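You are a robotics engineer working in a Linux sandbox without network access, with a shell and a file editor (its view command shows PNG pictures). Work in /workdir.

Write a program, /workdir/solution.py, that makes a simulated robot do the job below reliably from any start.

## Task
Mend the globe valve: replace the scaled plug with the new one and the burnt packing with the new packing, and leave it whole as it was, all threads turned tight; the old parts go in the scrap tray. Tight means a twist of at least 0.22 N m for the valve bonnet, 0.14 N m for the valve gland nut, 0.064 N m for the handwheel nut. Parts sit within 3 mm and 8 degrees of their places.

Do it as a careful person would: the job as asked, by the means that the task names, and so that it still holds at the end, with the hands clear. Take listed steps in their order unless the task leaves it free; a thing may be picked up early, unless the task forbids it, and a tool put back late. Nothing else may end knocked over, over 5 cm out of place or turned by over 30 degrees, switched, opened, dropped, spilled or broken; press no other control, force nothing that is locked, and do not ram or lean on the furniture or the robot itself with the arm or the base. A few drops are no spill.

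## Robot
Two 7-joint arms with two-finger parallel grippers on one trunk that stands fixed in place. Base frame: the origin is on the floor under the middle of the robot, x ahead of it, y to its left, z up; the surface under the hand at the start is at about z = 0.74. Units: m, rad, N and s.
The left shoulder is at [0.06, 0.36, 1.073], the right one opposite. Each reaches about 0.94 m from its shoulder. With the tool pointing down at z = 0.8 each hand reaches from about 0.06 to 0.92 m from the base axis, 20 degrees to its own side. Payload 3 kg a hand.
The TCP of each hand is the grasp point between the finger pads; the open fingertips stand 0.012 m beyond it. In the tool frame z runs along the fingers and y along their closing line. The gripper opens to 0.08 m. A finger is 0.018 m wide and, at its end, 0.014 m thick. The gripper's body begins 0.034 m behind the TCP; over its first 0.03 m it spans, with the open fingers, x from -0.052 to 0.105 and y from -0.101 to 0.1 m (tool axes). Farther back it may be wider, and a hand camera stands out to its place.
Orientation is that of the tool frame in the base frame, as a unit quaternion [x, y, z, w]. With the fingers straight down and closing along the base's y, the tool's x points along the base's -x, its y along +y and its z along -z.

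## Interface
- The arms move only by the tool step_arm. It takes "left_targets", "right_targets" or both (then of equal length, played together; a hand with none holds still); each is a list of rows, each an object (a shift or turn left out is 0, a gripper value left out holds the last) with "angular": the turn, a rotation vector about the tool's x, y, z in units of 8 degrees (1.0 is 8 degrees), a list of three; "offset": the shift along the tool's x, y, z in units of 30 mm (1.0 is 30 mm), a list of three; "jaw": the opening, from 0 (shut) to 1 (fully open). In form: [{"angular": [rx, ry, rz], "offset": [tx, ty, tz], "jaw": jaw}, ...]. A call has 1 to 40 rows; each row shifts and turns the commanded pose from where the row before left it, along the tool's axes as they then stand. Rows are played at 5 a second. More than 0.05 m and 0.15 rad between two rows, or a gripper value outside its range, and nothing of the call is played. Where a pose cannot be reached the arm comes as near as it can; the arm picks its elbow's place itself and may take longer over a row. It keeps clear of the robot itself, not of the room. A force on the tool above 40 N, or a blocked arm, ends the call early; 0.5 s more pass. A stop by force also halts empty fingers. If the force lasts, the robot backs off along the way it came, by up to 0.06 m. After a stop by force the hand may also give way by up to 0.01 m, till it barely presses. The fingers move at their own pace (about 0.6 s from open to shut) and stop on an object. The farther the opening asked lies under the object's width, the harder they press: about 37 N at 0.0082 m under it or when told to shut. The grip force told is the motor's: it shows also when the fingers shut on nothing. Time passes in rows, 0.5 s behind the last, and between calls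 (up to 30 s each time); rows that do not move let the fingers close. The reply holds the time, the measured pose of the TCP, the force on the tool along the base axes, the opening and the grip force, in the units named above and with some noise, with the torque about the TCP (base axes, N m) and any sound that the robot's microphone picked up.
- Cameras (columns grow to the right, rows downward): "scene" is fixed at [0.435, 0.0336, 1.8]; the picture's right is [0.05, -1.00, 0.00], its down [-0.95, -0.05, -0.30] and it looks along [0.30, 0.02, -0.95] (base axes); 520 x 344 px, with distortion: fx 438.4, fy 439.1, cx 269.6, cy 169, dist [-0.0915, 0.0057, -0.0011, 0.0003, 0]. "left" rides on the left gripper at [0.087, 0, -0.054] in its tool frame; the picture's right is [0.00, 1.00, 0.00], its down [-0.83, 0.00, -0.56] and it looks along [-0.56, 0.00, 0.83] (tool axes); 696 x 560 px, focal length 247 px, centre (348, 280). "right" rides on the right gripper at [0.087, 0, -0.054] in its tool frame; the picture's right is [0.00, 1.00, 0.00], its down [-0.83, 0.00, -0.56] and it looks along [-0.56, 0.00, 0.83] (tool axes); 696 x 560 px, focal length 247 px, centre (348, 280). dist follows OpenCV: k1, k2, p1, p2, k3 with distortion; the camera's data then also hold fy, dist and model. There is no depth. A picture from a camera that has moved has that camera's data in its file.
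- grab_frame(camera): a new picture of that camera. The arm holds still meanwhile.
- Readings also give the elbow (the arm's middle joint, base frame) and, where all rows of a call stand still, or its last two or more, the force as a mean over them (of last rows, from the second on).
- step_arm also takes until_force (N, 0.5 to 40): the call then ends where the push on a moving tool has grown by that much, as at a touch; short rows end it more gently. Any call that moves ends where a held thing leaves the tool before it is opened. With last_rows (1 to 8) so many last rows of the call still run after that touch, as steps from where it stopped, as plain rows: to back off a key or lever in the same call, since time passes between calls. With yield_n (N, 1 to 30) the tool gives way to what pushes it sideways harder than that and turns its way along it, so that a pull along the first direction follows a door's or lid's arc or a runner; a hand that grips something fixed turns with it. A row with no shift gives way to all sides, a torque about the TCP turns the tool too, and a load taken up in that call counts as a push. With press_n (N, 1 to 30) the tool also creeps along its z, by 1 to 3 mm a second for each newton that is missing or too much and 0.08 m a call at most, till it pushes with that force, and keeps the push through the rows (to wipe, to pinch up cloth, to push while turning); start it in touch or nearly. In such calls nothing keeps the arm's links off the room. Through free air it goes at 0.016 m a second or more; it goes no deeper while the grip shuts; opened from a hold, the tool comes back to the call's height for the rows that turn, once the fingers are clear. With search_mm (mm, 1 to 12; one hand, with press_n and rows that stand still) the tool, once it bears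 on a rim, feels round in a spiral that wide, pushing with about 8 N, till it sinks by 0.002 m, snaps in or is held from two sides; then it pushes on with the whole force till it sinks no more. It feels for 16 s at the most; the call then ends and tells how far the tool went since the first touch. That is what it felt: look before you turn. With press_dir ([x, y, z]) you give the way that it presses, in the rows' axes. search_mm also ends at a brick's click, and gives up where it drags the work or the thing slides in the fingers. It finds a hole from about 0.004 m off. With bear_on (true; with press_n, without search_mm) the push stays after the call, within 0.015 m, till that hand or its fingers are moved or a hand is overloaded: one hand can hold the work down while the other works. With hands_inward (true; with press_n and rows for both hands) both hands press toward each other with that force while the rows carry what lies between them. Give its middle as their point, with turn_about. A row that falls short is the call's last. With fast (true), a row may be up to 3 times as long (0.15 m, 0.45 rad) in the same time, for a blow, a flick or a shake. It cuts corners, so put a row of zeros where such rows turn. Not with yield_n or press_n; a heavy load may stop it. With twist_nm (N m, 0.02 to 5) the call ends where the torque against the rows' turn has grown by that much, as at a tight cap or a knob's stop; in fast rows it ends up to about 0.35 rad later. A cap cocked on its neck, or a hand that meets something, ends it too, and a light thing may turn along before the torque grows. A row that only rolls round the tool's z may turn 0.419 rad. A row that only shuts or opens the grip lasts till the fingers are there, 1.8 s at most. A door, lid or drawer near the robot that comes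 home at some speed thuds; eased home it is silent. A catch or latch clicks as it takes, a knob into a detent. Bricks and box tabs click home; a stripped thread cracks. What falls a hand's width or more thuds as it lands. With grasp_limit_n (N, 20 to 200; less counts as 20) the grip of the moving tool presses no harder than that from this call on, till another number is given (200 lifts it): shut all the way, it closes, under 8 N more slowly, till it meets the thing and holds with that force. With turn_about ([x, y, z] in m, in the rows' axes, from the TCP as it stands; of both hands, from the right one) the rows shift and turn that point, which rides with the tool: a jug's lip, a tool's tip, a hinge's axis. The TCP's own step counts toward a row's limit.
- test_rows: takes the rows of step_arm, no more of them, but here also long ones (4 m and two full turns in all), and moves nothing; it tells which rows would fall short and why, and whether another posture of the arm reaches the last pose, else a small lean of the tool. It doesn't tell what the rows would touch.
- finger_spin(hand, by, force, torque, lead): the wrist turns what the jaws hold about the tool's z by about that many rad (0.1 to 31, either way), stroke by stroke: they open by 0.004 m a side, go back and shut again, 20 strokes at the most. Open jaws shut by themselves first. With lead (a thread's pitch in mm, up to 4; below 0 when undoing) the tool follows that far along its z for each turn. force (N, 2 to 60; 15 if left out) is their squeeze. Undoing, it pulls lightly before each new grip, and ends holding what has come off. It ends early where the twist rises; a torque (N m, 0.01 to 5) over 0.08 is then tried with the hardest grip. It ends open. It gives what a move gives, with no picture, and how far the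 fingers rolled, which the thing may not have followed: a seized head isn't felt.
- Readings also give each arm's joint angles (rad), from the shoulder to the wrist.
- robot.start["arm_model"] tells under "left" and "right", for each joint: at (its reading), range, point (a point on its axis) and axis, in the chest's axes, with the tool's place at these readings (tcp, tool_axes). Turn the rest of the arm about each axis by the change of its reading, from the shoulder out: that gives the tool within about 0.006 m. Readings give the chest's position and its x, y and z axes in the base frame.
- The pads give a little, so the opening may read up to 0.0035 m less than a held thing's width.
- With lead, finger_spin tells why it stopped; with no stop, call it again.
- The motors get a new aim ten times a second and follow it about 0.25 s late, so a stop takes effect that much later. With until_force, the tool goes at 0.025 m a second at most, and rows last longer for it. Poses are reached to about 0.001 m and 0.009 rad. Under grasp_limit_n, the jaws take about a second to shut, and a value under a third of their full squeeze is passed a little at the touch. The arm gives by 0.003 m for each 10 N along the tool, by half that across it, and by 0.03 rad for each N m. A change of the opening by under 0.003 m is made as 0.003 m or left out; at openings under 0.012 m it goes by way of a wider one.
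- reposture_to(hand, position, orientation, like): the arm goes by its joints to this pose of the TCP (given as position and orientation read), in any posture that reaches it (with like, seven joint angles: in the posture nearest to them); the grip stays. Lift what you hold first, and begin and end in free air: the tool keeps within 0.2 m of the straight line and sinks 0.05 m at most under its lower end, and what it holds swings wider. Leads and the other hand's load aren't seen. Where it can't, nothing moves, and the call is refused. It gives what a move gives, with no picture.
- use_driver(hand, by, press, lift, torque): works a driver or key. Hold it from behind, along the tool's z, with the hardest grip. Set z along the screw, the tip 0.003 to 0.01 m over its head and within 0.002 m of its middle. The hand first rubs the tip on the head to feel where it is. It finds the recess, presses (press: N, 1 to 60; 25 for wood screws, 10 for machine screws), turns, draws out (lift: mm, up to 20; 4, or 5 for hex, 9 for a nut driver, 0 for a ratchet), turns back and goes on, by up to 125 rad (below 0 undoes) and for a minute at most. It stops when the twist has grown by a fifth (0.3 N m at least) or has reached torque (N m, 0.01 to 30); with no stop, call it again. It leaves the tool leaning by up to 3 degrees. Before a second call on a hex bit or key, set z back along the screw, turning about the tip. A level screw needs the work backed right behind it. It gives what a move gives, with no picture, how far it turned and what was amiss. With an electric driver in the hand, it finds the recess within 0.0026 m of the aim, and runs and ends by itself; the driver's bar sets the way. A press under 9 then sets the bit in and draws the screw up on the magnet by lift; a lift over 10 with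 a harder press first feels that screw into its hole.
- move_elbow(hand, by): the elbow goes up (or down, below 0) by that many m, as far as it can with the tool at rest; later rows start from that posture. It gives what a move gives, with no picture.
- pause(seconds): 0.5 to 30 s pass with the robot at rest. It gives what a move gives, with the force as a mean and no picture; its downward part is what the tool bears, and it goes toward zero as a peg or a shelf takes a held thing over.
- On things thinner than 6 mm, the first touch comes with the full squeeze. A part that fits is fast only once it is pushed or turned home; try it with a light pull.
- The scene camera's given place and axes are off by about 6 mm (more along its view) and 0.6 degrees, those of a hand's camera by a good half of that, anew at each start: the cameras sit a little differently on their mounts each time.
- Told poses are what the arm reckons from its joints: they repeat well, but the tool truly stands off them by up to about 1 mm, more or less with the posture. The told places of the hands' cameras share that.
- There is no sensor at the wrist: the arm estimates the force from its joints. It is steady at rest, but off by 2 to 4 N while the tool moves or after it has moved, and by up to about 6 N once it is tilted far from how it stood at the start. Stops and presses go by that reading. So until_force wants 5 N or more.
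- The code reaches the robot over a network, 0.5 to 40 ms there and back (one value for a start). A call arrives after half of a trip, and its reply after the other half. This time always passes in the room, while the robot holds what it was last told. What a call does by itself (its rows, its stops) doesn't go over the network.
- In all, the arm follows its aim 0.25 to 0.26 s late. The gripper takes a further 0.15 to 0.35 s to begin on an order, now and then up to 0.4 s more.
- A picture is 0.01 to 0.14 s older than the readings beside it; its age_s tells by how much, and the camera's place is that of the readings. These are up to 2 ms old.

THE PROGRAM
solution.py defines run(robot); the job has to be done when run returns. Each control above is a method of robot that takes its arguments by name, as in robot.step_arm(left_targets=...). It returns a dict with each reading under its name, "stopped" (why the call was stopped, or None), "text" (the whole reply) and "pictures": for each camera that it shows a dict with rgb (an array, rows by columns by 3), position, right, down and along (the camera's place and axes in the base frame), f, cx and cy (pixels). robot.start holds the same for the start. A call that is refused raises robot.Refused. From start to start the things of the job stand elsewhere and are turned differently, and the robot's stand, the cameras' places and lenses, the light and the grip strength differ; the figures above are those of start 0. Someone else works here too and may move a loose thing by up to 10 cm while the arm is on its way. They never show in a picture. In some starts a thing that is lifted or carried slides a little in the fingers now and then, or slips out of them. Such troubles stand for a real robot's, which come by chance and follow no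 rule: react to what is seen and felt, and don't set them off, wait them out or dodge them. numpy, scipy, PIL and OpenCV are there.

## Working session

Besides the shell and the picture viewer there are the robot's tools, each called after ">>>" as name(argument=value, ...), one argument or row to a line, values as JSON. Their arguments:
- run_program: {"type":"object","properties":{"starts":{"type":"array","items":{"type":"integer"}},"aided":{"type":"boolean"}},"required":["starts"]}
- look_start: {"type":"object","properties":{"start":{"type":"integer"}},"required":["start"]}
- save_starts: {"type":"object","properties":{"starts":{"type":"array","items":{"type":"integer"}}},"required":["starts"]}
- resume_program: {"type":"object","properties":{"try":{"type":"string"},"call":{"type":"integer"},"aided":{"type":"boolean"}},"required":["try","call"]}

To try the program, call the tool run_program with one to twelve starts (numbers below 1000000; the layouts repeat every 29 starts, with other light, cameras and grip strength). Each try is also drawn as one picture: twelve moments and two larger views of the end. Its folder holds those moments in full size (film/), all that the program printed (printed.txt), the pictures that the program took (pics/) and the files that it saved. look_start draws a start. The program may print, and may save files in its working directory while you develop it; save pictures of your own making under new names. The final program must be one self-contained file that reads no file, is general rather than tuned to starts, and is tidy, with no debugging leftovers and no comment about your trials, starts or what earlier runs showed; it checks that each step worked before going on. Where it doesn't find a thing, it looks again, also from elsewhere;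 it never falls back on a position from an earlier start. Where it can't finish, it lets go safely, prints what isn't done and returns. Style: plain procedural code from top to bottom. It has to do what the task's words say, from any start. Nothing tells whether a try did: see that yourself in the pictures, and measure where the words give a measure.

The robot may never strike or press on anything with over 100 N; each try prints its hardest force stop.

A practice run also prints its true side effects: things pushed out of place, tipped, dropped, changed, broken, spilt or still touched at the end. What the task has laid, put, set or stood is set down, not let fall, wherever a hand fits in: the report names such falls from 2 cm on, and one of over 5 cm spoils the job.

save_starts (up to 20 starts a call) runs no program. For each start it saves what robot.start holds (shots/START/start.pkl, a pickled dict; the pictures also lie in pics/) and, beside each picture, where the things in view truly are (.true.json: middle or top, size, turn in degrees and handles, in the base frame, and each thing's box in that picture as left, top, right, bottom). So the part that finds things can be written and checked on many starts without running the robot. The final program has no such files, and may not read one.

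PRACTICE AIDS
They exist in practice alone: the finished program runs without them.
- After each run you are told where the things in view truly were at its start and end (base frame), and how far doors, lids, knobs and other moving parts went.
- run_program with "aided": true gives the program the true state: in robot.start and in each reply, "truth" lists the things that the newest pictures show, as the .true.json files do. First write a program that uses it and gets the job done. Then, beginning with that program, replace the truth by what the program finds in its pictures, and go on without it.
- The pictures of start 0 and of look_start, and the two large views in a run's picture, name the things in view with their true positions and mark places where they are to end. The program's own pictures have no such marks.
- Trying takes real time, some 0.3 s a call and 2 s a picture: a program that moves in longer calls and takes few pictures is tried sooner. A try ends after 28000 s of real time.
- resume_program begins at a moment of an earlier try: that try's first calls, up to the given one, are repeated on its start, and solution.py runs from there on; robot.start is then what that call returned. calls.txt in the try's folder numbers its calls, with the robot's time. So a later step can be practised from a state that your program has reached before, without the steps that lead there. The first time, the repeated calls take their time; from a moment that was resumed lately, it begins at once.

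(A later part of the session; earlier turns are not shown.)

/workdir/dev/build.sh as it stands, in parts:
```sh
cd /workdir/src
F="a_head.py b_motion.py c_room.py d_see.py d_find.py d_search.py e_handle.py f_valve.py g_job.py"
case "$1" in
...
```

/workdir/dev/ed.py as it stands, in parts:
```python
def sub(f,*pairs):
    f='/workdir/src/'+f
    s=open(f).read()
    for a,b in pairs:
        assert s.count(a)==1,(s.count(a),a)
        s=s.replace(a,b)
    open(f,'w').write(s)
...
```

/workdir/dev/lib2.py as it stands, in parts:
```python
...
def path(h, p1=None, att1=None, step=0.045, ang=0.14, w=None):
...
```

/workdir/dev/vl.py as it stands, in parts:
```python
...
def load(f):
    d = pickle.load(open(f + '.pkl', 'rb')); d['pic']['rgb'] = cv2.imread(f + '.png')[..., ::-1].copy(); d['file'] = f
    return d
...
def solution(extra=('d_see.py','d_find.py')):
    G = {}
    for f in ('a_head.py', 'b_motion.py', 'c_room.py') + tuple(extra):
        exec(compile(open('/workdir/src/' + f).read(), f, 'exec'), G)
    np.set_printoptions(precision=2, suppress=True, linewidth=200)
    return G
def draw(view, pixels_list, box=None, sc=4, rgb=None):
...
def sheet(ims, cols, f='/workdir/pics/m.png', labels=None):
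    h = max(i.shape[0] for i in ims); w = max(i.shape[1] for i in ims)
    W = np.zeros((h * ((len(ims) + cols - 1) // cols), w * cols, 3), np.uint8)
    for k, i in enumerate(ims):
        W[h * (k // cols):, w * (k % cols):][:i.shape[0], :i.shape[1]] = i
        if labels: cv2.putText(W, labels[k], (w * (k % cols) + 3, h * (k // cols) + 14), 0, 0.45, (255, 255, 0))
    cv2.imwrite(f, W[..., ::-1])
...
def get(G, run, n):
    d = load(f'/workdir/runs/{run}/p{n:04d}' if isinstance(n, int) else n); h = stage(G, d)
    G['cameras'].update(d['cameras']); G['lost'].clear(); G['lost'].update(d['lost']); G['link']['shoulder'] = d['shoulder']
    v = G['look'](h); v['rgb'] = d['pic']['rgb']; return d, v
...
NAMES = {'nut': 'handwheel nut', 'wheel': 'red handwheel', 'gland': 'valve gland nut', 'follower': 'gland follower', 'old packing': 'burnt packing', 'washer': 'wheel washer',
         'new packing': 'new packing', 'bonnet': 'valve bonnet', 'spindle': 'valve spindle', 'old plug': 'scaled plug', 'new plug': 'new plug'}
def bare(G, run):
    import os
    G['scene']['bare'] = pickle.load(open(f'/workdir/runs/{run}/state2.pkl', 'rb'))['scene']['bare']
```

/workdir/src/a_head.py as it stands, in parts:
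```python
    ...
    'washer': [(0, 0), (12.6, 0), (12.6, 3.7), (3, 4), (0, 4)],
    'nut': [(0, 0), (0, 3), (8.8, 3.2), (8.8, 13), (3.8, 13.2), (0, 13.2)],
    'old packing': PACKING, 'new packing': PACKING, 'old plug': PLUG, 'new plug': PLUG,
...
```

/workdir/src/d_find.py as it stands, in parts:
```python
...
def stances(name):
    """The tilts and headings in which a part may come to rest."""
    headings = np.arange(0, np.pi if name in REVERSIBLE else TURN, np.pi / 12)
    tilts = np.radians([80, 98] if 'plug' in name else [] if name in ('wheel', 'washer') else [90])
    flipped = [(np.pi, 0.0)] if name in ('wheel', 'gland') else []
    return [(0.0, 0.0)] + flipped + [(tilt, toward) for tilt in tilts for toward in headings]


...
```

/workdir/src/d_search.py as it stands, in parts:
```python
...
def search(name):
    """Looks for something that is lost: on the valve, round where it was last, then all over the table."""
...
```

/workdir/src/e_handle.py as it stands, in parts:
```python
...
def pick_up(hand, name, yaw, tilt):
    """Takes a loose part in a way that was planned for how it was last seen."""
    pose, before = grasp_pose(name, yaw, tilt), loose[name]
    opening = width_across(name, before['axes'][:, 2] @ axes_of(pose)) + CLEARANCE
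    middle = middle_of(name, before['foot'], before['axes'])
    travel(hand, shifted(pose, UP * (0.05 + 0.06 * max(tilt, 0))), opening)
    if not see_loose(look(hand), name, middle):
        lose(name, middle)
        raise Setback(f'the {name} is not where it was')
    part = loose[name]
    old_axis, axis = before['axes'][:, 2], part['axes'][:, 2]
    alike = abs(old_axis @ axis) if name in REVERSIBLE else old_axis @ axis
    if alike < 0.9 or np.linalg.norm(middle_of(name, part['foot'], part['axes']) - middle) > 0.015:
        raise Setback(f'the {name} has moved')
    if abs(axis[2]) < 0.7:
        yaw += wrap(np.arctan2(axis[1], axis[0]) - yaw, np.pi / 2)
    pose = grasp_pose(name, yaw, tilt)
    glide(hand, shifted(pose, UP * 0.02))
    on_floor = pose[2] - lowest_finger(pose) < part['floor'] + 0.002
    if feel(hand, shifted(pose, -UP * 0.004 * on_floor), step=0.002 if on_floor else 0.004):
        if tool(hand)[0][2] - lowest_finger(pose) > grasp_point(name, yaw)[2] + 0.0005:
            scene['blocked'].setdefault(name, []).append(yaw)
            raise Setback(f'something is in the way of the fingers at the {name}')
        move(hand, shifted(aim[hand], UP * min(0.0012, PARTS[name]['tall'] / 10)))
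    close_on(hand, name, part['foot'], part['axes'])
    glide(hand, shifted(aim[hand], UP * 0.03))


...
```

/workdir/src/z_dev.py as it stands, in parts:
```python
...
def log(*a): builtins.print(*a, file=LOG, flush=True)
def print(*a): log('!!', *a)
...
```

```bash
cd /workdir; sed -n 585,650p runs/037_start11/log.txt | cut -c1-230; cat dev/at.py; cat dev/crop.py; cat dev/vl.py
```

```text
  #560 [766] r step n=12  p=[ 0.6818 -0.0704  0.8891] yaw=-71 t=0 d=[ 0.7 -0.6  0.8] F=[1.5, -2.7, 3.6] Mz=-0.18 w=0.0288 q3=-0.6 q7=1.4
  #561 [770] r step n=14  p=[ 0.6814 -0.0696  0.8893] yaw=202 t=0 d=[0.3 0.2 1. ] F=[0.0, 1.9, 2.9] Mz=-0.13 w=0.0288 q3=0.2 q7=-3.0
  #562 [773] r step n=12  p=[ 0.6816 -0.07    0.8888] yaw=-71 t=0 d=[ 0.5 -0.2  1.6] F=[0.2, 1.9, 6.3] Mz=-0.16 w=0.0288 q3=-0.6 q7=1.4
  #563 [777] r step n=14  p=[ 0.6817 -0.07    0.888 ] yaw=202 t=0 d=[ 0.6 -0.2  0.8] F=[0.7, 3.7, 2.6] Mz=-0.18 w=0.0288 q3=0.2 q7=-3.0
  #564 [780] r step n=12  p=[ 0.6817 -0.07    0.8875] yaw=-71 t=0 d=[ 0.6 -0.2  1.4] F=[0.9, 0.7, 3.1] Mz=0.07 w=0.0288 q3=-0.6 q7=1.4
  #565 [784] r step n=14  p=[ 0.6808 -0.0702  0.8863] yaw=202 t=0 d=[-0.3 -0.4  0.2] F=[0.9, 0.8, 0.4] Mz=0.01 w=0.0288 q3=0.2 q7=-3.0
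  #566 [787] r step n=12  p=[ 0.682  -0.0706  0.8858] yaw=-71 t=0 d=[ 0.9 -0.8  0.7] F=[2.8, -1.3, 2.6] Mz=-0.09 w=0.0288 q3=-0.6 q7=1.4
  #567 [791] r step n=14  p=[ 0.6811 -0.0697  0.8863] yaw=202 t=0 d=[-0.   0.1  1.2] F=[-0.4, 0.1, 3.5] Mz=-0.11 w=0.0288 q3=0.2 q7=-3.0
  #568 [793] r step n=5  p=[ 0.6814 -0.0696  0.8861] yaw=105 t=0 d=[0.3 0.2 1.4] F=[1.1, 3.6, 4.2] Mz=-0.08 w=0.0288 q3=-0.1 q7=-1.4
  #569 [794] r step n=3  p=[ 0.6806 -0.0697  0.8846] yaw=65 t=0 d=[-0.5  0.1 -0.1] F=[1.0, 1.8, 1.4] Mz=-0.26 w=0.0408 q3=-0.2 q7=-0.8
> tighten right gland 0.33 t=794
  #570 [822] r fing n=0 {'by': 7, 'force': 30, 'torque': 0.33, 'lead': 1.3} p=[ 0.6806 -0.0711  0.8847] yaw=65 t=0 d=[-0.5 -1.3 -0. ] F=[0.9, -1.3, 2.3] Mz=-0.21 w=0.0456 q3=-0.1 q7=-0.5
       | fingers rolled: 3.107
       | strokes: 4
       | stopped: the twist at the wrist rose to the torque asked for
  #571 [822] r step n=1  p=[ 0.6806 -0.0711  0.8847] yaw=49 t=0 d=[ 0.   0.  -0.3] F=[0.9, -1.3, 2.3] Mz=-0.21 w=0.0456 q3=-0.1 q7=-0.5
  #572 [835] r fing n=0 {'by': 7, 'force': 30, 'torque': 0.33, 'lead': 1.3} p=[ 0.6806 -0.0711  0.8846] yaw=49 t=0 d=[ 0.   0.  -0.4] F=[0.2, 1.5, 1.4] Mz=-0.25 w=0.0448 q3=-0.1 q7=-0.4
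       | fingers rolled: 0.017
       | strokes: 2
       | stopped: the twist at the wrist rose to the torque asked for
> release_wheel t=835
> search_on_valve gland t=835
  #573 [836] r step n=2  p=[ 0.6805 -0.0709  0.9459] yaw=48 t=0 d=[-0.1  0.2  0.4] F=[0.6, 1.6, 1.1] Mz=-0.09 w=0.0448 q3=-0.1 q7=-0.4
  #574 [838] r step n=3  p=[ 0.681  -0.0689  0.9458] yaw=25 t=0 d=[-0.1  0.9  0.3] F=[2.9, 0.0, 0.4] Mz=-0.02 w=0.08 q3=-0.2 q7=-0.1
  #576 pic right
@V 0.64 [ 0.6811 -0.0698] [-0.9 -0.8]
@H gland 0.0 None 0.0
=== step 16 line up the spindle call=576 t=838
 #577 [840] r step n=1  p=[ 0.6811 -0.069   0.9457] yaw=25 t=0 d=[-0.   0.8  0.2] F=[2.9, -0.1, 0.2] Mz=-0.03 w=0.08 q3=-0.2 q7=-0.1
 #578 [841] r step n=1  p=[ 0.6806 -0.0693  0.9456] yaw=25 t=0 d=[-0.5  0.5  0.1] F=[1.9, 0.4, 0.2] Mz=-0.12 w=0.0224 q3=-0.2 q7=-0.1
 #580 pic right
@V 0.65 [ 0.6808 -0.07  ] [-1.2 -1. ]
@Y 0.6 0 0.0
 #581 [843] r step n=3  p=[ 0.6807 -0.0698  0.9318] yaw=0 t=0 d=[-0.1  0.2  0.3] F=[0.3, 0.9, 0.8] Mz=-0.2 w=0.0224 q3=-0.2 q7=0.4
 #582 [845] r step n=5 {'until_force': 8} p=[ 0.6807 -0.0702  0.9098] yaw=0 t=0 d=[-0.1 -0.2  0.3] F=[-0.6, 2.3, 1.0] Mz=-0.29 w=0.0224 q3=-0.2 q7=0.3
 #583 [846] r step n=1  p=[ 0.6807 -0.0702  0.9098] yaw=0 t=0 d=[-0.1 -0.2  0.3] F=[-0.6, 2.3, 1.0] Mz=-0.28 w=0.006 q3=-0.2 q7=0.3
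 #584 [848] r step n=2  p=[ 0.6807 -0.0701  0.9098] yaw=0 t=0 d=[-0.1 -0.1  0.3] F=[-0.5, 2.3, 1.0] Mz=-0.28 w=0.022 q3=-0.2 q7=0.3
=== step 17 fit the handwheel call=584 t=848
> fetch wheel t=848
 > pick_up right wheel 0.3144355678053947 0.0 t=848
   #586 [851] r step n=2  p=[ 0.6808 -0.0696  0.9697] yaw=0 t=0 d=[-0.   0.4 -0.3] F=[0.4, 0.0, 0.4] Mz=0.02 w=0.022 q3=-0.2 q7=0.4
   #588 [853] r step n=4  p=[ 0.5552 -0.1983  0.9702] yaw=18 t=0 d=[0.7 0.8 0.2] F=[1.0, 1.2, 1.3] Mz=0.0 w=0.0672 q3=-0.3 q7=-0.0
   #589 [855] r step n=3  p=[ 0.5546 -0.1986  0.8032] yaw=18 t=0 d=[0.1 0.5 0.2] F=[0.7, 1.6, 1.7] Mz=-0.08 w=0.0672 q3=-0.2 q7=-0.1
   #591 pic right
@L wheel True [0.84] err=[-1.3 -1.   0. ] tilt=0/0 0.74
   #592 [857] r step n=1  p=[ 0.5545 -0.1988  0.7725] yaw=18 t=0 d=[-0.2  0.2 -0.5] F=[1.3, 0.5, 3.1] Mz=-0.15 w=0.0672 q3=-0.2 q7=-0.2
   #593 [860] r step n=12 {'until_force': 6} p=[ 0.5545 -0.1994  0.7528] yaw=18 t=0 d=[-0.2 -0.4  3.8] F=[1.6, -0.2, 1.9] Mz=-0.07 w=0.0672 q3=-0.2 q7=-0.2
        | stopped in row 12 (right hand): the force on the tool passed its limit at 40 N (the readings are from after the stop); the commanded pose is now the measured one
   #594 [860] r step n=1  p=[ 0.5546 -0.1992  0.7539] yaw=18 t=0 d=[0.1 0.2 0.1] F=[0.1, -0.2, 1.5] Mz=-0.18 w=0.0672 q3=-0.2 q7=-0.2
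   #595 [862] r step n=1  p=[ 0.5546 -0.1992  0.7541] yaw=18 t=0 d=[0.1 0.2 0.3] F=[0.1, -0.4, 1.6] Mz=-0.18 w=0.0536 q3=-0.2 q7=-0.2
   #596 [863] r step n=1  p=[ 0.5545 -0.1989  0.7841] yaw=18 t=0 d=[0.  0.5 0.3] F=[-0.5, 1.6, -0.6] Mz=-0.11 w=0.0536 q3=-0.2 q7=-0.2
> lower_onto right 0.155 0.1755 0.4683432833338496 t=863
  #597 [864] r step n=5  p=[ 0.5545 -0.1991  0.9709] yaw=18 t=0 d=[0.  0.3 0.9] F=[1.4, 1.1, 0.5] Mz=-0.09 w=0.0536 q3=-0.3 q7=-0.0
  #599 [866] r step n=5  p=[ 0.6803 -0.0694  0.9688] yaw=25 t=0 d=[-0.4  0.6 -1.2] F=[0.7, 1.8, 2.4] Mz=-0.08 w=0.0536 q3=-0.2 q7=-0.1
  #600 [866] r step n=1  p=[ 0.6812 -0.0702  0.9552] yaw=25 t=0 d=[ 0.5 -0.2  0.6] F=[-0.2, 1.6, 2.6] Mz=-0.1 w=0.0536 q3=-0.2 q7=-0.1
  #602 pic right
@V 0.63 [ 0.6806 -0.07  ] [-1.4 -1. ]
@g wheel [-0.2  0.  14.1] err=[-0.9 -0.9  0.3] tilt=0/0
@G wheel [-0.2  0.  13.6] -0.2 err=[-0.9 -0.9  0.8] tilt=0/0
  #603 [869] r step n=1  p=[ 0.6802 -0.0691  0.9348] yaw=27 t=0 d=[-0.2  0.9 -0.3] F=[-0.1, 0.1, 2.0] Mz=-0.13 w=0.0536 q3=-0.2 q7=-0.1
  #604 [872] r step n=10 {'until_force': 6} p=[ 0.6809 -0.0698  0.9089] yaw=27 t=0 d=[0.5 0.2 3.3] F=[0.6, -0.6, 1.6] Mz=-0.16 w=0.0536 q3=-0.2 q7=-0.1
       | stopped in row 10 (right hand): touch
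 #605 [873] r step n=1  p=[ 0.6808 -0.0697  0.9089] yaw=27 t=0 d=[0.4 0.3 0. ] F=[0.6, -0.5, 1.2] Mz=-0.16 w=0.0672 q3=-0.2 q7=-0.1
> search_on_valve wheel t=873
  #606 [874] r step n=1  p=[ 0.6804 -0.0694  0.9457] yaw=27 t=0 d=[-0.   0.6  0.2] F=[0.5, -0.4, 2.0] Mz=-0.08 w=0.0672 q3=-0.2 q7=-0.1
  #607 [875] r step n=1  p=[ 0.6806 -0.0696  0.9458] yaw=25 t=0 d=[0.  0.4 0.3] F=[0.4, 0.3, 2.4] Mz=-0.09 w=0.08 q3=-0.2 q7=-0.1
# at.py half name run:n ...   crops round the true place of a part
import sys; sys.path.insert(0,'/workdir/dev')
import vl, cv2, numpy as np
G=vl.solution(); ims=[];lab=[]; r=int(sys.argv[1]); name=sys.argv[2]
for a in sys.argv[3:]:
    run,ns=a.split(':')
    for n in ns.split(','):
        d,v=vl.get(G,run,int(n)); u,w=G['project'](v,np.array(d['known'][vl.NAMES[name]]['centre'])).clip(0,[695,559]).astype(int)
        im=cv2.copyMakeBorder(v['rgb'],r,r,r,r,0)[w:w+2*r,u:u+2*r]
        ims.append(cv2.resize(im,(260,260),interpolation=cv2.INTER_CUBIC)[::-1,::-1].copy()); lab.append(run[9:]+':'+n)
vl.sheet(ims,min(6,len(ims)),labels=lab)
# crop.py run/pNNNN:u:v ...
import sys; sys.path.insert(0,'/workdir/dev')
import vl, cv2, numpy as np
ims=[];lab=[]
for a in sys.argv[2:]:
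    f,u,v=a.split(':'); u,v=int(u),int(v); r=int(sys.argv[1])
    im=cv2.copyMakeBorder(cv2.imread(f'/workdir/runs/{f}.png'),r,r,r,r,0)[v:v+2*r,u:u+2*r,::-1]
    ims.append(cv2.resize(im,(300,300),interpolation=cv2.INTER_CUBIC)[::-1,::-1].copy()); lab.append(f[4:])
vl.sheet(ims,min(5,len(ims)),labels=lab)
import pickle, glob, cv2, numpy as np
def load(f):
    d = pickle.load(open(f + '.pkl', 'rb')); d['pic']['rgb'] = cv2.imread(f + '.png')[..., ::-1].copy(); d['file'] = f
    return d
def pics(run): return [f[:-4] for f in sorted(glob.glob(f'/workdir/runs/{run}/p*.pkl'))]
def meta(f): return pickle.load(open(f + '.pkl', 'rb'))
import builtins, sys
def solution(extra=('d_see.py','d_find.py')):
    G = {}
    for f in ('a_head.py', 'b_motion.py', 'c_room.py') + tuple(extra):
        exec(compile(open('/workdir/src/' + f).read(), f, 'exec'), G)
    np.set_printoptions(precision=2, suppress=True, linewidth=200)
    return G
def draw(view, pixels_list, box=None, sc=4, rgb=None):
    im = view['rgb'] if rgb is None else rgb
    allp = np.vstack([p.reshape(-1, 2) for p in pixels_list])
    if box is None:
        lo = np.maximum(allp.min(0) - 10, 0).astype(int); hi = np.minimum(allp.max(0) + 10, [695, 559]).astype(int)
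    else: lo, hi = np.array(box[:2]), np.array(box[2:])
    c = cv2.resize(np.ascontiguousarray(im[lo[1]:hi[1], lo[0]:hi[0]]), None, fx=sc, fy=sc, interpolation=cv2.INTER_CUBIC)
    for P, col in zip(pixels_list, [(0, 255, 0), (255, 0, 255), (0, 255, 255)]):
        for u in (P.mean(1) if P.ndim == 3 else P):
            q = (u - lo + 0.5) * sc - 0.5; cv2.circle(c, (int(q[0] * 16), int(q[1] * 16)), 12, col, -1, cv2.LINE_AA, 4)
    return c[::-1, ::-1].copy()
def sheet(ims, cols, f='/workdir/pics/m.png', labels=None):
    h = max(i.shape[0] for i in ims); w = max(i.shape[1] for i in ims)
    W = np.zeros((h * ((len(ims) + cols - 1) // cols), w * cols, 3), np.uint8)
    for k, i in enumerate(ims):
        W[h * (k // cols):, w * (k % cols):][:i.shape[0], :i.shape[1]] = i
        if labels: cv2.putText(W, labels[k], (w * (k % cols) + 3, h * (k // cols) + 14), 0, 0.45, (255, 255, 0))
    cv2.imwrite(f, W[..., ::-1])
from scipy.spatial.transform import Rotation
MP = np.array([0.0868, 0, -0.0534]); MA = np.array([[0, -0.8269, -0.5623], [1, 0, 0], [0, -0.5623, 0.8269]]); MA /= np.linalg.norm(MA, axis=0)
def stage(G, d):
    """makes the solution's functions see this stored picture"""
    h = d['hand']; pic = d['pic']; st = dict(d['state'])
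    if not d.get('settled'):
        R = np.array([pic['right'], pic['down'], pic['along']]).T @ MA.T
        st[h + '_position'] = pic['position'] - R @ MP; st[h + '_orientation'] = Rotation.from_matrix(R).as_quat()
    G['link'].update(readings=st, holding=d.get('holding'))
    G['call'] = lambda c, **a: {'pictures': {h: pic}}
    for k in ('held', 'loose', 'fitted', 'scene'): G[k].clear(); G[k].update(pickle.loads(pickle.dumps(d[k])))
    if not d.get('settled') and 'wheel' in G['fitted']: G['fitted']['washer'] = 0.165
    return h
def get(G, run, n):
    d = load(f'/workdir/runs/{run}/p{n:04d}' if isinstance(n, int) else n); h = stage(G, d)
    G['cameras'].update(d['cameras']); G['lost'].clear(); G['lost'].update(d['lost']); G['link']['shoulder'] = d['shoulder']
    v = G['look'](h); v['rgb'] = d['pic']['rgb']; return d, v
def views(G, run, want=lambda d: True):
    G['cameras'].clear()
    for f in pics(run):
        m = meta(f)
        if m['hand'] not in G['cameras']:
            h = stage(G, load(f)); assert G['calibrate'](h), f
        if want(m):
            d = load(f); h = stage(G, d); v = G['look'](h); v['rgb'] = d['pic']['rgb']; yield d, v
RUNS = ['030_start1','030_start3','031_start0','031_start5','031_start9','031_start14','031_start18','031_start23']
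NAMES = {'nut': 'handwheel nut', 'wheel': 'red handwheel', 'gland': 'valve gland nut', 'follower': 'gland follower', 'old packing': 'burnt packing', 'washer': 'wheel washer',
         'new packing': 'new packing', 'bonnet': 'valve bonnet', 'spindle': 'valve spindle', 'old plug': 'scaled plug', 'new plug': 'new plug'}
def bare(G, run):
    import os
    G['scene']['bare'] = pickle.load(open(f'/workdir/runs/{run}/state2.pkl', 'rb'))['scene']['bare']
```

```bash
cd /workdir; grep -n "@L nut" -B1 runs/037_start18/log.txt | grep pic | head -20; python dev/at.py 26 nut 037_start18:676,683,690,696,703,710 037_start12:$(grep "@L nut" -B1 runs/037_start12/log.txt | grep pic | sed 's/.*#\([0-9]*\).*/\1/' | paste -sd,); grep "END.*nut" runs/037_start18/log.txt; python - <<'E'
import pickle
d=pickle.load(open('/workdir/runs/037_start18/p0676.pkl','rb'))
for k in ('handwheel nut','wheel washer','red handwheel','gland follower','valve gland nut'): print(d['known'][k])
E
```

```text
107-   #113 pic right
134-   #156 pic right
743-   #676 pic right
755-   #683 pic right
767-   #690 pic right
784-   #696 pic right
791-   #703 pic right
808-   #709 pic right
815-   #716 pic right
832-   #722 pic right
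839-   #729 pic right
END valve gland nut [0.784, -0.069, 0.868] 135.0 0
END handwheel nut [0.907, -0.242, 0.748] 28.0 90
{'name': 'handwheel nut', 'centre': [0.907, -0.242, 0.748], 'size': [0.017, 0.017, 0.013], 'yaw': 28.0, 'tilt': 90, 'foot_top_z': [0.74, 0.757]}
{'name': 'wheel washer', 'centre': [0.784, -0.07, 0.907], 'size': [0.025, 0.025, 0.004], 'yaw': -69.0, 'tilt': 1, 'foot_top_z': [0.905, 0.909]}
{'name': 'red handwheel', 'centre': [0.784, -0.07, 0.9], 'size': [0.054, 0.054, 0.01], 'yaw': -90.0, 'tilt': 1, 'foot_top_z': [0.895, 0.905]}
{'name': 'gland follower', 'centre': [0.784, -0.069, 0.876], 'size': [0.017, 0.017, 0.009], 'yaw': -91.0, 'tilt': 0, 'foot_top_z': [0.871, 0.88]}
{'name': 'valve gland nut', 'centre': [0.784, -0.069, 0.868], 'size': [0.029, 0.029, 0.032], 'yaw': 135.0, 'tilt': 0, 'foot_top_z': [0.852, 0.884]}Traceback (most recent call last):
  File "/workdir/dev/at.py", line 8, in <module>
    d,v=vl.get(G,run,int(n)); u,w=G['project'](v,np.array(d['known'][vl.NAMES[name]]['centre'])).clip(0,[695,559]).astype(int)
        ~~~~~~^^^^^^^^^^^^^^
  File "/workdir/dev/vl.py", line 46, in get
    d = load(f'/workdir/runs/{run}/p{n:04d}' if isinstance(n, int) else n); h = stage(G, d)
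  File "/workdir/dev/vl.py", line 3, in load
    d = pickle.load(open(f + '.pkl', 'rb')); d['pic']['rgb'] = cv2.imread(f + '.png')[..., ::-1].copy(); d['file'] = f
                    ~~~~^^^^^^^^^^^^^^^^^^
FileNotFoundError: [Errno 2] No such file or directory: '/workdir/runs/037_start18/p0710.pkl'
```

View /workdir/pics/m.png

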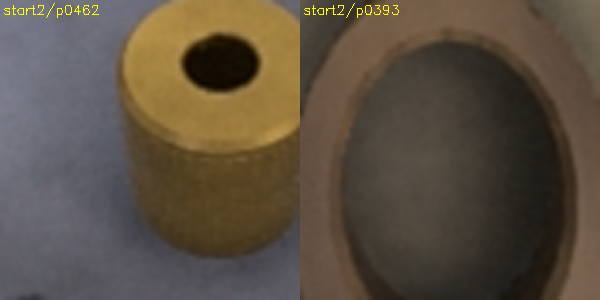

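```bash
cd /workdir; python dev/at.py 26 nut 037_start18:676,683,690,696,703,709,716,722 037_start12:$(grep "@L nut" -B1 runs/037_start12/log.txt | grep pic | sed 's/.*#\([0-9]*\).*/\1/' | paste -sd,) 037_start5:$(grep "@L nut" -B1 runs/037_start5/log.txt | grep pic | sed 's/.*#\([0-9]*\).*/\1/' | paste -sd,)
```

```text
(no output)
```

View /workdir/pics/m.png

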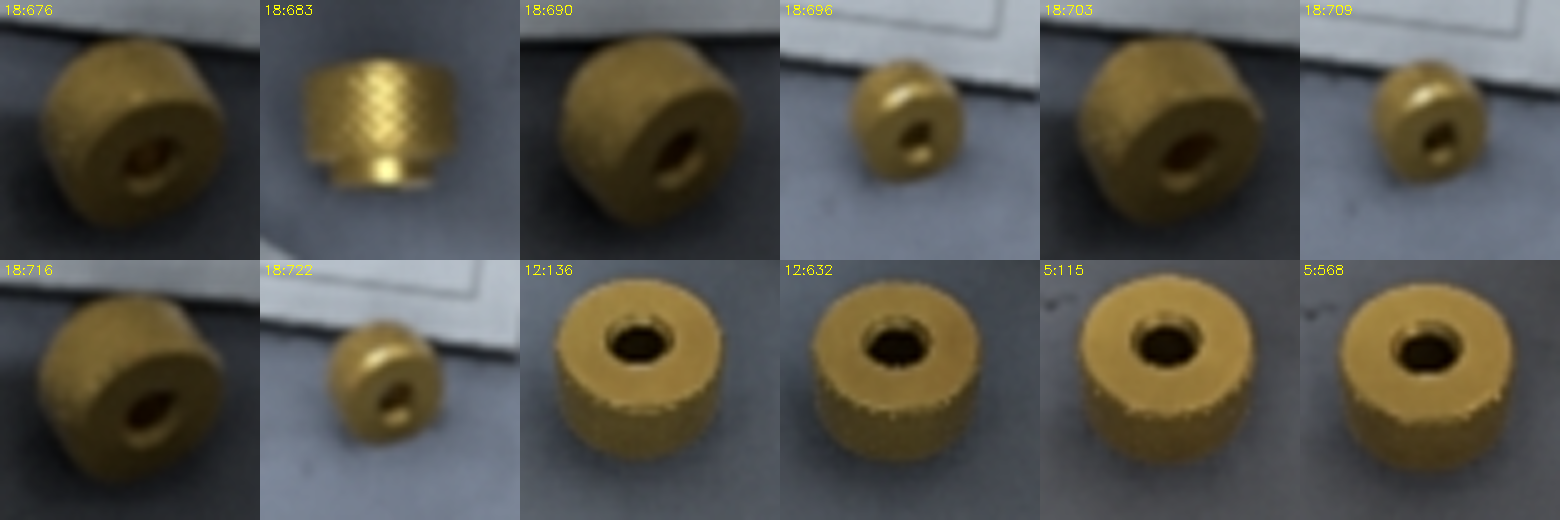

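```bash
cd /workdir; grep -h "@L" runs/03[5-7]_*/log.txt | awk '{print}' | grep -v "tilt=0/[012] " | grep True | cut -c1-120 | sort | head -70; grep "!!" runs/03[5-7]_*/log.txt | grep -i slip | cut -c1-150
```

```text
@L new packing True [0.43, 0.43] err=[-0.8 -1.3  0.5] tilt=0/180 0.74
@L new packing True [0.46, 0.46] err=[ 0.6 -0.7 -0.4] tilt=90/90 0.74
@L new packing True [0.47, 0.49] err=[ 0.5 -0.6 -0.4] tilt=90/90 0.74
@L new packing True [0.5, 0.48, 0.11] err=[ 0.3 -0.7 -0.2] tilt=92/90 0.74
@L new packing True [0.5, 0.51] err=[ 9.5 -1.6 -3.5] tilt=0/90 0.74
@L new packing True [0.51, 0.14, 0.48, 0.03] err=[  42.5 -123.5    0.1] tilt=96/90 0.74
@L new packing True [0.51, 0.3, 0.17, 0.47, 0.06] err=[  29.3 -120.     9.2] tilt=97/90 0.749
@L new packing True [0.51, 0.49] err=[-0.7 -0.4 -0.1] tilt=94/90 0.74
@L new packing True [0.51, 0.51] err=[ 1.8 -1.  -0.4] tilt=90/90 0.74
@L new packing True [0.51, 0.51] err=[ 8.7 -0.9 -3.5] tilt=0/90 0.74
@L new packing True [0.51, 0.52] err=[ 8.7 -2.3 -3.5] tilt=0/90 0.74
@L new packing True [0.52, 0.19, 0.48, 0.06] err=[  49.2 -125.3    0.1] tilt=96/90 0.74
@L new packing True [0.53, 0.17, 0.02] err=[  64.  -127.2    9.1] tilt=96/90 0.749
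@L new packing True [0.54, 0.54] err=[ 1.7 -1.1 -0.4] tilt=90/90 0.74
@L new packing True [0.54, 0.58] err=[ 1.8 -1.4 -0.4] tilt=90/90 0.74
@L new packing True [0.56, 0.56] err=[ 0.9  0.3 -0.4] tilt=90/90 0.74
@L new packing True [0.57, 0.53, 0.12, 0.07, 0.13] err=[-0.8 -1.1 -0.3] tilt=89/90 0.74
@L new packing True [0.58, 0.69] err=[-0.7 -1.6  0.5] tilt=0/180 0.74
@L new packing True [0.6, 0.55, 0.2, 0.16, 0.09] err=[-0.9 -1.6  0.5] tilt=0/180 0.74
@L new packing True [0.62] err=[  80.1 -131.     9.1] tilt=96/90 0.749
@L new packing True [0.63] err=[  92.3 -134.1    0.2] tilt=97/90 0.74
@L new packing True [0.63] err=[-0.6 -0.4  0. ] tilt=95/90 0.74
@L new packing True [0.64, 0.64] err=[-0.4 -0.2  0.5] tilt=0/180 0.74
@L new packing True [0.72] err=[-0.8 -1.5  0.5] tilt=0/180 0.74
@L new packing True [0.75] err=[-1.1 -0.2  0.5] tilt=0/180 0.74
@L new packing True [0.78] err=[-0.1 -1.4  0.5] tilt=0/180 0.74
@L new packing True [0.78] err=[-0.2 -1.5  0.5] tilt=0/180 0.74
@L new packing True [0.78] err=[-0.4  0.8 -0.5] tilt=0/180 0.74
@L new packing True [0.78] err=[-0.7 -1.1  0.5] tilt=0/180 0.74
@L new packing True [0.79] err=[-0.9 -1.4  0.5] tilt=0/180 0.74
@L new packing True [0.7] err=[-0.3  0.2  0.5] tilt=0/180 0.74
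@L new packing True [0.81] err=[-0.7  0.2  0.5] tilt=0/180 0.74
@L new packing True [0.82] err=[-0.7  0.8  0.5] tilt=0/180 0.74
@L new packing True [0.83] err=[-0.6 -1.1  0.5] tilt=0/180 0.74
@L new packing True [0.83] err=[-1.2 -0.9 -0.5] tilt=0/180 0.74
@L new packing True [0.8] err=[-1.1 -1.4  0.5] tilt=0/180 0.74
@L new packing True [0.8] err=[-1.3 -1.2  0.5] tilt=0/180 0.74
@L new packing True [0.95] err=[-1.  -0.2  0.5] tilt=0/180 0.74
@L new plug True [0.18, 0.37, 0.29, 0.2, 0.05] err=[ 0.2  0.  -0.3] tilt=77/78 0.74
@L new plug True [0.23, 0.52, 0.12, 0.23, 0.06] err=[ 0.9 -1.4 -0.4] tilt=78/79 0.74
@L new plug True [0.25, 0.29] err=[-2.3 -1.   1.4] tilt=86/98 0.74
@L new plug True [0.28, 0.36, 0.26, 0.2] err=[72.9 21.4 -0.3] tilt=96/98 0.74
@L new plug True [0.31, 0.24, 0.19, 0.22, 0.35] err=[ 185.7 -255.9    7.5] tilt=71/98 0.744
@L new plug True [0.31, 0.25, 0.23, 0.16, 0.36] err=[ 186.1 -256.2    7.6] tilt=70/98 0.744
@L new plug True [0.31, 0.26, 0.24, 0.2, 0.4] err=[ 186.1 -256.2    7.5] tilt=70/98 0.744
@L new plug True [0.32, 0.32] err=[-0.7 -0.7 -0.5] tilt=98/98 0.74
@L new plug True [0.38, 0.28, 0.35, 0.25, 0.34] err=[-0.7 -1.2 -0.5] tilt=98/98 0.74
@L new plug True [0.39, 0.42] err=[-0.8 -1.1 -0.6] tilt=99/98 0.74
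@L new plug True [0.42, 0.42] err=[-0.4 -0.   0.7] tilt=100/98 0.74
@L new plug True [0.46, 0.46] err=[-0.3 -0.8 -0.4] tilt=99/98 0.74
@L new plug True [0.48, 0.48] err=[ 0.6  0.1 -0.6] tilt=99/98 0.74
@L new plug True [0.48] err=[-0.3 -0.4 -0.4] tilt=78/78 0.74
@L new plug True [0.61] err=[ 0.8 -2.7 -0.5] tilt=79/79 0.74
@L new plug True [0.72, 0.73] err=[-0.6 -0.5  0.7] tilt=97/98 0.74
@L nut True [0.64, 0.64] err=[-1.1 -0.8 -1.5] tilt=0/90 0.74
@L nut True [0.65, 0.73] err=[-0.7  0.4  0.8] tilt=90/90 0.74
@L nut True [0.65, 0.7] err=[-0.9 -0.6  0.8] tilt=90/90 0.74
@L nut True [0.66, 0.71] err=[-1.3 -0.3  0.8] tilt=90/90 0.74
@L nut True [0.67, 0.7] err=[-1.  -0.4  0.8] tilt=90/90 0.74
@L nut True [0.67, 0.7] err=[-1.3 -0.6  0.8] tilt=90/90 0.74
@L nut True [0.71, 0.74] err=[-0.6  0.   0.8] tilt=90/90 0.74
@L nut True [0.73, 0.76] err=[-0.3  0.1  0.8] tilt=90/90 0.74
@L nut True [0.75, 0.76] err=[-0.3  0.4  0.8] tilt=90/90 0.74
@L nut True [0.76, 0.77] err=[-0.4  0.3  0.8] tilt=90/90 0.74
@L old plug True [0.55] err=[-0.2  0.4 -0. ] tilt=0/3 0.744
runs/035_start18/log.txt:!! Setback while trying to fit the new plug: the new plug slipped in the fingers.
runs/035_start20/log.txt:!! Setback while trying to take off the gland nut: the gland slipped in the fingers.
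runs/035_start24/log.txt:!! Setback while trying to take off the gland nut: the gland slipped in the fingers.
runs/035_start25/log.txt:!! Setback while trying to take off the handwheel nut: the nut slipped in the fingers.
runs/036_start0/log.txt:!! Setback while trying to take off the handwheel nut: the nut slipped in the fingers.
runs/036_start0/log.txt:!! Setback while trying to take off the handwheel: the wheel slipped in the fingers.
runs/037_start0/log.txt:!! Setback while trying to fit the new plug: the new plug slipped in the fingers.
runs/037_start0/log.txt:!! Setback while trying to fit the new plug: the new plug slipped in the fingers.
runs/037_start0/log.txt:!! Setback while trying to fit the spindle and the bonnet: the spindle slipped in the fingers.
runs/037_start0/log.txt:!! Setback while trying to fit the handwheel: the wheel slipped in the fingers.
runs/037_start13/log.txt:!! Setback while trying to take off the handwheel nut: the nut slipped in the fingers.
runs/037_start18/log.txt:!! Setback while trying to take off the handwheel nut: the nut slipped in the fingers.
```

```bash
cd /workdir; grep -h "n=1[0-9] {'until_force': 6}" runs/037_*/log.txt | grep -o "n=1[0-9] \|d=\[[^]]*\]\|F=\[[^]]*\]" | paste - - - | awk '{print}' | head -0; python - <<'E'
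import glob,re
import numpy as np
rows=[]
for f in glob.glob('/workdir/runs/03[67]_*/log.txt'):
    L=open(f).read().split('\n')
    ctx=''
    for i,l in enumerate(L):
        if '> pick_up' in l: ctx=l.split()[3]
        elif l.strip().startswith('>'): ctx=''
        if ctx and "until_force': 6" in l:
            d=[float(x) for x in re.search(r'd=\[([^]]*)\]',l)[1].split()]
            p=[float(x) for x in re.search(r'p=\[([^]]*)\]',l)[1].split()]
            F=[float(x) for x in re.search(r'F=\[([^]]*)\]',l)[1].split(',')]
            rows.append((ctx,L[i+1].strip()[:30] if '|' in L[i+1] else '-',p[2],d[2],F[2]))
import collections
c=collections.defaultdict(list)
for r in rows: c[r[:2]].append(r[2:])
for k,v in sorted(c.items()): print(k,len(v),np.median(v,0),np.max(v,0))
E
```

```text
('follower', '| stopped in row 12 (left hand') 1 [0.7521 3.1    1.4   ] [0.7521 3.1    1.4   ]
('follower', '| stopped in row 12 (right han') 20 [0.7524 3.4    0.8   ] [0.7528 3.8    3.    ]
('gland', '-') 21 [0.7731 0.1    1.2   ] [0.7741 1.1    2.9   ]
('new', '-') 34 [0.78765 0.2     0.25   ] [0.7969 3.6    4.6   ]
('new', '| stopped in row 12 (left hand') 17 [0.7539 3.5    0.9   ] [0.7618 3.8    4.6   ]
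('new', '| stopped in row 12 (right han') 13 [0.7525 3.5    1.3   ] [0.7615 4.     3.2   ]
('new', '| stopped in row 7 (left hand)') 1 [ 0.7734 15.4     1.4   ] [ 0.7734 15.4     1.4   ]
('new', '| stopped in row 8 (left hand)') 1 [ 0.7615 12.5     0.8   ] [ 0.7615 12.5     0.8   ]
('new', '| stopped in row 9 (left hand)') 4 [ 0.7615 12.5     0.8   ] [ 0.7681 12.5     2.3   ]
('nut', '| stopped in row 12 (left hand') 1 [0.7521 3.1    1.2   ] [0.7521 3.1    1.2   ]
('nut', '| stopped in row 12 (right han') 18 [0.75245 3.45    0.6    ] [0.7528 3.8    3.    ]
('old', '-') 1 [ 0.7872  0.2    -0.8   ] [ 0.7872  0.2    -0.8   ]
('old', '| stopped in row 12 (right han') 1 [0.752 3.    1.   ] [0.752 3.    1.   ]
('spindle', '-') 25 [0.805 0.    1.1  ] [0.8057 0.7    3.2   ]
('washer', '| stopped in row 12 (right han') 12 [0.7523 3.3    1.05  ] [0.7529 3.9    3.2   ]
('wheel', '| stopped in row 12 (left hand') 1 [0.7522 3.2    1.3   ] [0.7522 3.2    1.3   ]
('wheel', '| stopped in row 12 (right han') 21 [0.7523 3.3    0.7   ] [0.7529 3.9    2.1   ]
```

```bash
cd /workdir; for f in runs/03[5-7]_*/log.txt; do grep -H -B4 "held thing left" $f | grep "step\|stopped in" | tail -n 30 | sed 's/runs\///; s/\/log.txt//; s/F=.*//; s/(. *hand).*//' | cut -c1-130; done
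```

```text
035_start18-   #367 [508] r step n=1  p=[ 0.5638 -0.0293  0.8165] yaw=33 t=0 d=[-0.4  0.5 -0.5] 
035_start18-  #368 [509] r step n=4  p=[ 0.5638 -0.0301  0.9698] yaw=33 t=0 d=[-0.4 -0.3 -0.2] 
035_start18:       | stopped in row 4 (right hand): the held thing left the tool; the commanded pose is now the measured one
035_start20-   #163 [241] r step n=4  p=[0.6843 0.0296 0.8945] yaw=228 t=0 d=[-0.5 -0.2 -0.2] 
035_start20-  #164 [242] r step n=1  p=[0.6843 0.0296 0.8944] yaw=228 t=0 d=[-0.5 -0.2 -0.3] 
035_start20-   #165 [244] r step n=13 {'until_force': 14} p=[0.6844 0.0295 0.9379] yaw=228 t=0 d=[ -0.4  -0.3 -18.8] 
035_start20:        | stopped in row 9 (right hand): the held thing left the tool; the commanded pose is now the measured one
035_start24-   #171 [257] r step n=4  p=[0.734  0.0299 0.8938] yaw=223 t=0 d=[-0.4  0.  -0.9] 
035_start24-  #172 [258] r step n=1  p=[0.734  0.0299 0.8939] yaw=223 t=0 d=[-0.4  0.  -0.8] 
035_start24-   #173 [259] r step n=13 {'until_force': 14} p=[0.7338 0.0296 0.9106] yaw=223 t=0 d=[ -0.6  -0.3 -46.8] 
035_start24:        | stopped in row 5 (right hand): the held thing left the tool; the commanded pose is now the measured one
035_start25-  #100 [141] r step n=1  p=[ 0.6343 -0.0693  0.9695] yaw=219 t=0 d=[ 0.1 -0.1 -0.5] 
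035_start25-  #102 [144] r step n=13  p=[ 0.4668 -0.2907  0.9695] yaw=0 t=0 d=[ 2.6 -1.5 -0.5] 
035_start25:       | stopped in row 13 (right hand): the held thing left the tool; the commanded pose is now the measured one
036_start0-   #101 [143] r step n=2  p=[0.7344 0.0298 0.9742] yaw=220 t=0 d=[  0.    0.9 -55.8] 
036_start0:        | stopped in row 1 (right hand): the held thing left the tool; the commanded pose is now the measured one
036_start0:  < Setback release_wheel the right arm did not get through: stopped in row 1 (right hand): the held thing left the too
036_start0: < Setback make_safe the right arm did not get through: stopped in row 1 (right hand): the held thing left the tool; th
036_start0:!! Setback while trying to take off the handwheel nut: the right arm did not get through: stopped in row 1 (right hand)
036_start0-  #180 [232] r step n=1  p=[0.7335 0.031  0.9461] yaw=30 t=0 d=[ -0.5   0.6 -23.9] 
036_start0:       | stopped in row 1 (right hand): the held thing left the tool; the commanded pose is now the measured one
037_start0-   #367 [495] l step n=4  p=[0.8651 0.2235 0.9442] yaw=-10 t=9 d=[  0.3   0.4 -25.8] 
037_start0:        | stopped in row 4 (left hand): the held thing left the tool; the commanded pose is now the measured one
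037_start0-   #446 [595] l step n=5  p=[0.8754 0.2747 0.9529] yaw=-8 t=14 d=[ -0.3   0.3 -17.1] 
037_start0:        | stopped in row 5 (left hand): the held thing left the tool; the commanded pose is now the measured one
037_start0-   #588 [768] r step n=1  p=[ 0.5741 -0.1687  0.8051] yaw=20 t=0 d=[-0.   0.1  0.1] 
037_start0-   #589 [768] r step n=1  p=[ 0.5738 -0.1691  0.8344] yaw=20 t=0 d=[-0.3 -0.3 -0.6] 
037_start0-  #590 [769] r step n=3  p=[ 0.5743 -0.1685  0.9518] yaw=20 t=0 d=[  0.2   0.3 -18.2] 
037_start0:       | stopped in row 3 (right hand): the held thing left the tool; the commanded pose is now the measured one
037_start0-   #768 [1067] r step n=1  p=[0.605  0.0896 0.7529] yaw=25 t=0 d=[ 0.6 -0.6 -0.2] 
037_start0-   #769 [1067] r step n=1  p=[0.6041 0.0889 0.7823] yaw=25 t=0 d=[-0.3 -1.3 -0.8] 
037_start0-  #770 [1069] r step n=5  p=[0.605  0.0905 0.9266] yaw=25 t=0 d=[  0.6   0.3 -43.4] 
037_start0:       | stopped in row 4 (right hand): the held thing left the tool; the commanded pose is now the measured one
037_start13-  #149 [202] r step n=5  p=[ 0.5052 -0.0387  0.9702] yaw=36 t=0 d=[0.4 1.1 0.2] 
037_start13:       | stopped in row 5 (right hand): the held thing left the tool; the commanded pose is now the measured one
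037_start18-  #96 [142] r step n=1  p=[ 0.7847 -0.0704  0.9694] yaw=212 t=0 d=[ 0.2 -0.2 -0.6] 
037_start18-  #98 [144] r step n=13  p=[ 0.6718 -0.2152  0.9699] yaw=0 t=0 d=[57.3 75.  -0.1] 
037_start18:       | stopped in row 9 (right hand): the held thing left the tool; the commanded pose is now the measured one
```

```bash
cd /workdir; cat dev/ed.py; cat dev/build.sh; cat dev/sum.sh; cat > /tmp/e.py <<'E'
import sys; sys.path.insert(0,'/workdir/dev')
from ed import *
sub('a_head.py', ("'nut': [(0, 0), (0, 3), (8.8, 3.2),", "'nut': [(0, 0), (6.1, 0), (6.1, 3), (8.8, 3.2),"))
sub('d_find.py', ("if name in ('wheel', 'gland') else []", "if name in ('nut', 'wheel', 'gland') else []"))
sub('e_handle.py', ("step=0.002 if on_floor else 0.004", "step=0.001 if on_floor else 0.004"))
E
python /tmp/e.py; cat > dev/t13.py <<'E'
# t13.py name run:n,n  : see_loose again on stored pictures, drawn
import sys; sys.path.insert(0,'/workdir/dev')
import vl, cv2, numpy as np
G=vl.solution(); ims=[];lab=[]; name=sys.argv[1]
for a in sys.argv[2:]:
    run,ns=a.split(':')
    for n in ns.split(','):
        d,v=vl.get(G,run,int(n)); vl.bare(G,run); t=d['known'][vl.NAMES[name]]; c=np.array(t['centre'])
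        seen=[]; r0=G['refine']
        def rf(*a):
            r=r0(*a); seen.append((round(float(r[0]),2),int(np.degrees(r[2])),int(np.degrees(r[3])%360))); return r
        G['refine']=rf
        s=G['see_loose'](v,name,c); G['refine']=r0
        print(run,n,round(float(s),2),sorted(seen)[::-1][:5],'true',t['tilt'],t['yaw'], s and 1000*(G['middle_of'](name,G['loose'][name]['foot'],G['loose'][name]['axes'])-c))
        u,w=G['project'](v,c).clip(0,[695,559]).astype(int); r=int(0.8*G['PARTS'][name]['wide' if G['PARTS'][name]['tall']<0.03 else 'tall']*v['focal']/np.linalg.norm(v['eye']-c))+6
        P=[np.array([[u,w]])]
        if s:
            p=G['loose'][name]; P=[G['project'](v,G['part_outline'](v,name,p['foot'],p['axes'])@p['axes'].T+p['foot'])]
        im=vl.draw(v,P,[max(u-r,0),max(w-r,0),u+r,w+r],sc=130/r); ims.append(im); lab.append(run[9:]+':'+n)
vl.sheet(ims,min(6,len(ims)),labels=lab)
E
python dev/t13.py nut 037_start18:156,676,683,690,696,703,709,716,722 037_start12:136,632 037_start5:115
```

```text
def sub(f,*pairs):
    f='/workdir/src/'+f
    s=open(f).read()
    for a,b in pairs:
        assert s.count(a)==1,(s.count(a),a)
        s=s.replace(a,b)
    open(f,'w').write(s)
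def fn(f,name,new):
    """replaces a whole top-level function"""
    import re
    f='/workdir/src/'+f; s=open(f).read()
    m=re.search(r'^def '+name+r'\(.*?(?=\n\n\n|\Z)',s,re.S|re.M); assert m,name
    if new: s=s[:m.start()]+new.strip('\n')+('\n' if m.end()==len(s) else '')+s[m.end():]
    else: s=s[:m.start()]+s[m.end()+3:]
    open(f,'w').write(s)
cd /workdir/src
F="a_head.py b_motion.py c_room.py d_see.py d_find.py d_search.py e_handle.py f_valve.py g_job.py"
case "$1" in
dev) cat $F z_dev.py > ../solution.py;;
final) cat $F > ../solution.py;;
esac
python /workdir/dev/lint.py
cd /workdir; date; for d in runs/$1_*; do echo == $d $(grep "=== step" $d/log.txt | tail -1 | sed 's/=== step \([0-9]*\).* t=/\1:/'); grep -n "!!\|Error\|refused" $d/log.txt | sed 's/!! Setback while trying to//' | head -${2:-6} | cut -c1-170; done
037_start18 156 0.65 [(0.65, 90, 210), (0.65, 90, 210), (0.65, 89, 8), (0.64, 89, 193), (0.64, 89, 193)] true 90 28.0 [0.27 0.36 0.8 ]
037_start18 676 0.76 [(0.76, 90, 210), (0.75, 90, 206), (0.7, 90, 200), (0.57, 90, 17)] true 90 28.0 [-0.78  0.15  0.8 ]
037_start18 683 0.64 [(0.64, 0, 0), (0.64, 0, 0), (0.56, 180, 359), (0.55, 180, 359), (0.33, 89, 208)] true 90 28.0 [-1.12 -0.79 -1.5 ]
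037_start18 690 0.75 [(0.75, 90, 210), (0.75, 90, 209), (0.65, 90, 199), (0.53, 0, 0)] true 90 28.0 [-0.56  0.45  0.8 ]
037_start18 696 0.64 [(0.64, 90, 201), (0.64, 90, 201), (0.64, 89, 192), (0.63, 89, 192), (0.63, 89, 185)] true 90 28.0 [1.92 0.55 0.8 ]
037_start18 703 0.77 [(0.77, 90, 208), (0.76, 90, 211), (0.69, 90, 201), (0.57, 90, 16)] true 90 28.0 [-0.29  0.08  0.8 ]
037_start18 709 0.67 [(0.67, 90, 205), (0.65, 89, 193), (0.64, 89, 185), (0.6, 89, 4)] true 90 28.0 [1.8  0.57 0.8 ]
037_start18 716 0.77 [(0.77, 90, 207), (0.76, 90, 209), (0.75, 90, 206), (0.57, 89, 17)] true 90 28.0 [-0.25  0.4   0.8 ]
037_start18 722 0.67 [(0.67, 90, 215), (0.66, 90, 211), (0.66, 89, 194), (0.64, 89, 8)] true 90 28.0 [-0.12  0.77  0.8 ]
037_start12 136 0.91 [(0.91, 0, 0)] true 0 -171.0 [0.08 0.82 0.5 ]
037_start12 632 0.91 [(0.91, 0, 0)] true 0 -171.0 [-0.17  0.9   0.5 ]
037_start5 115 0.91 [(0.91, 0, 0)] true 0 130.0 [0.03 0.15 0.5 ]
```

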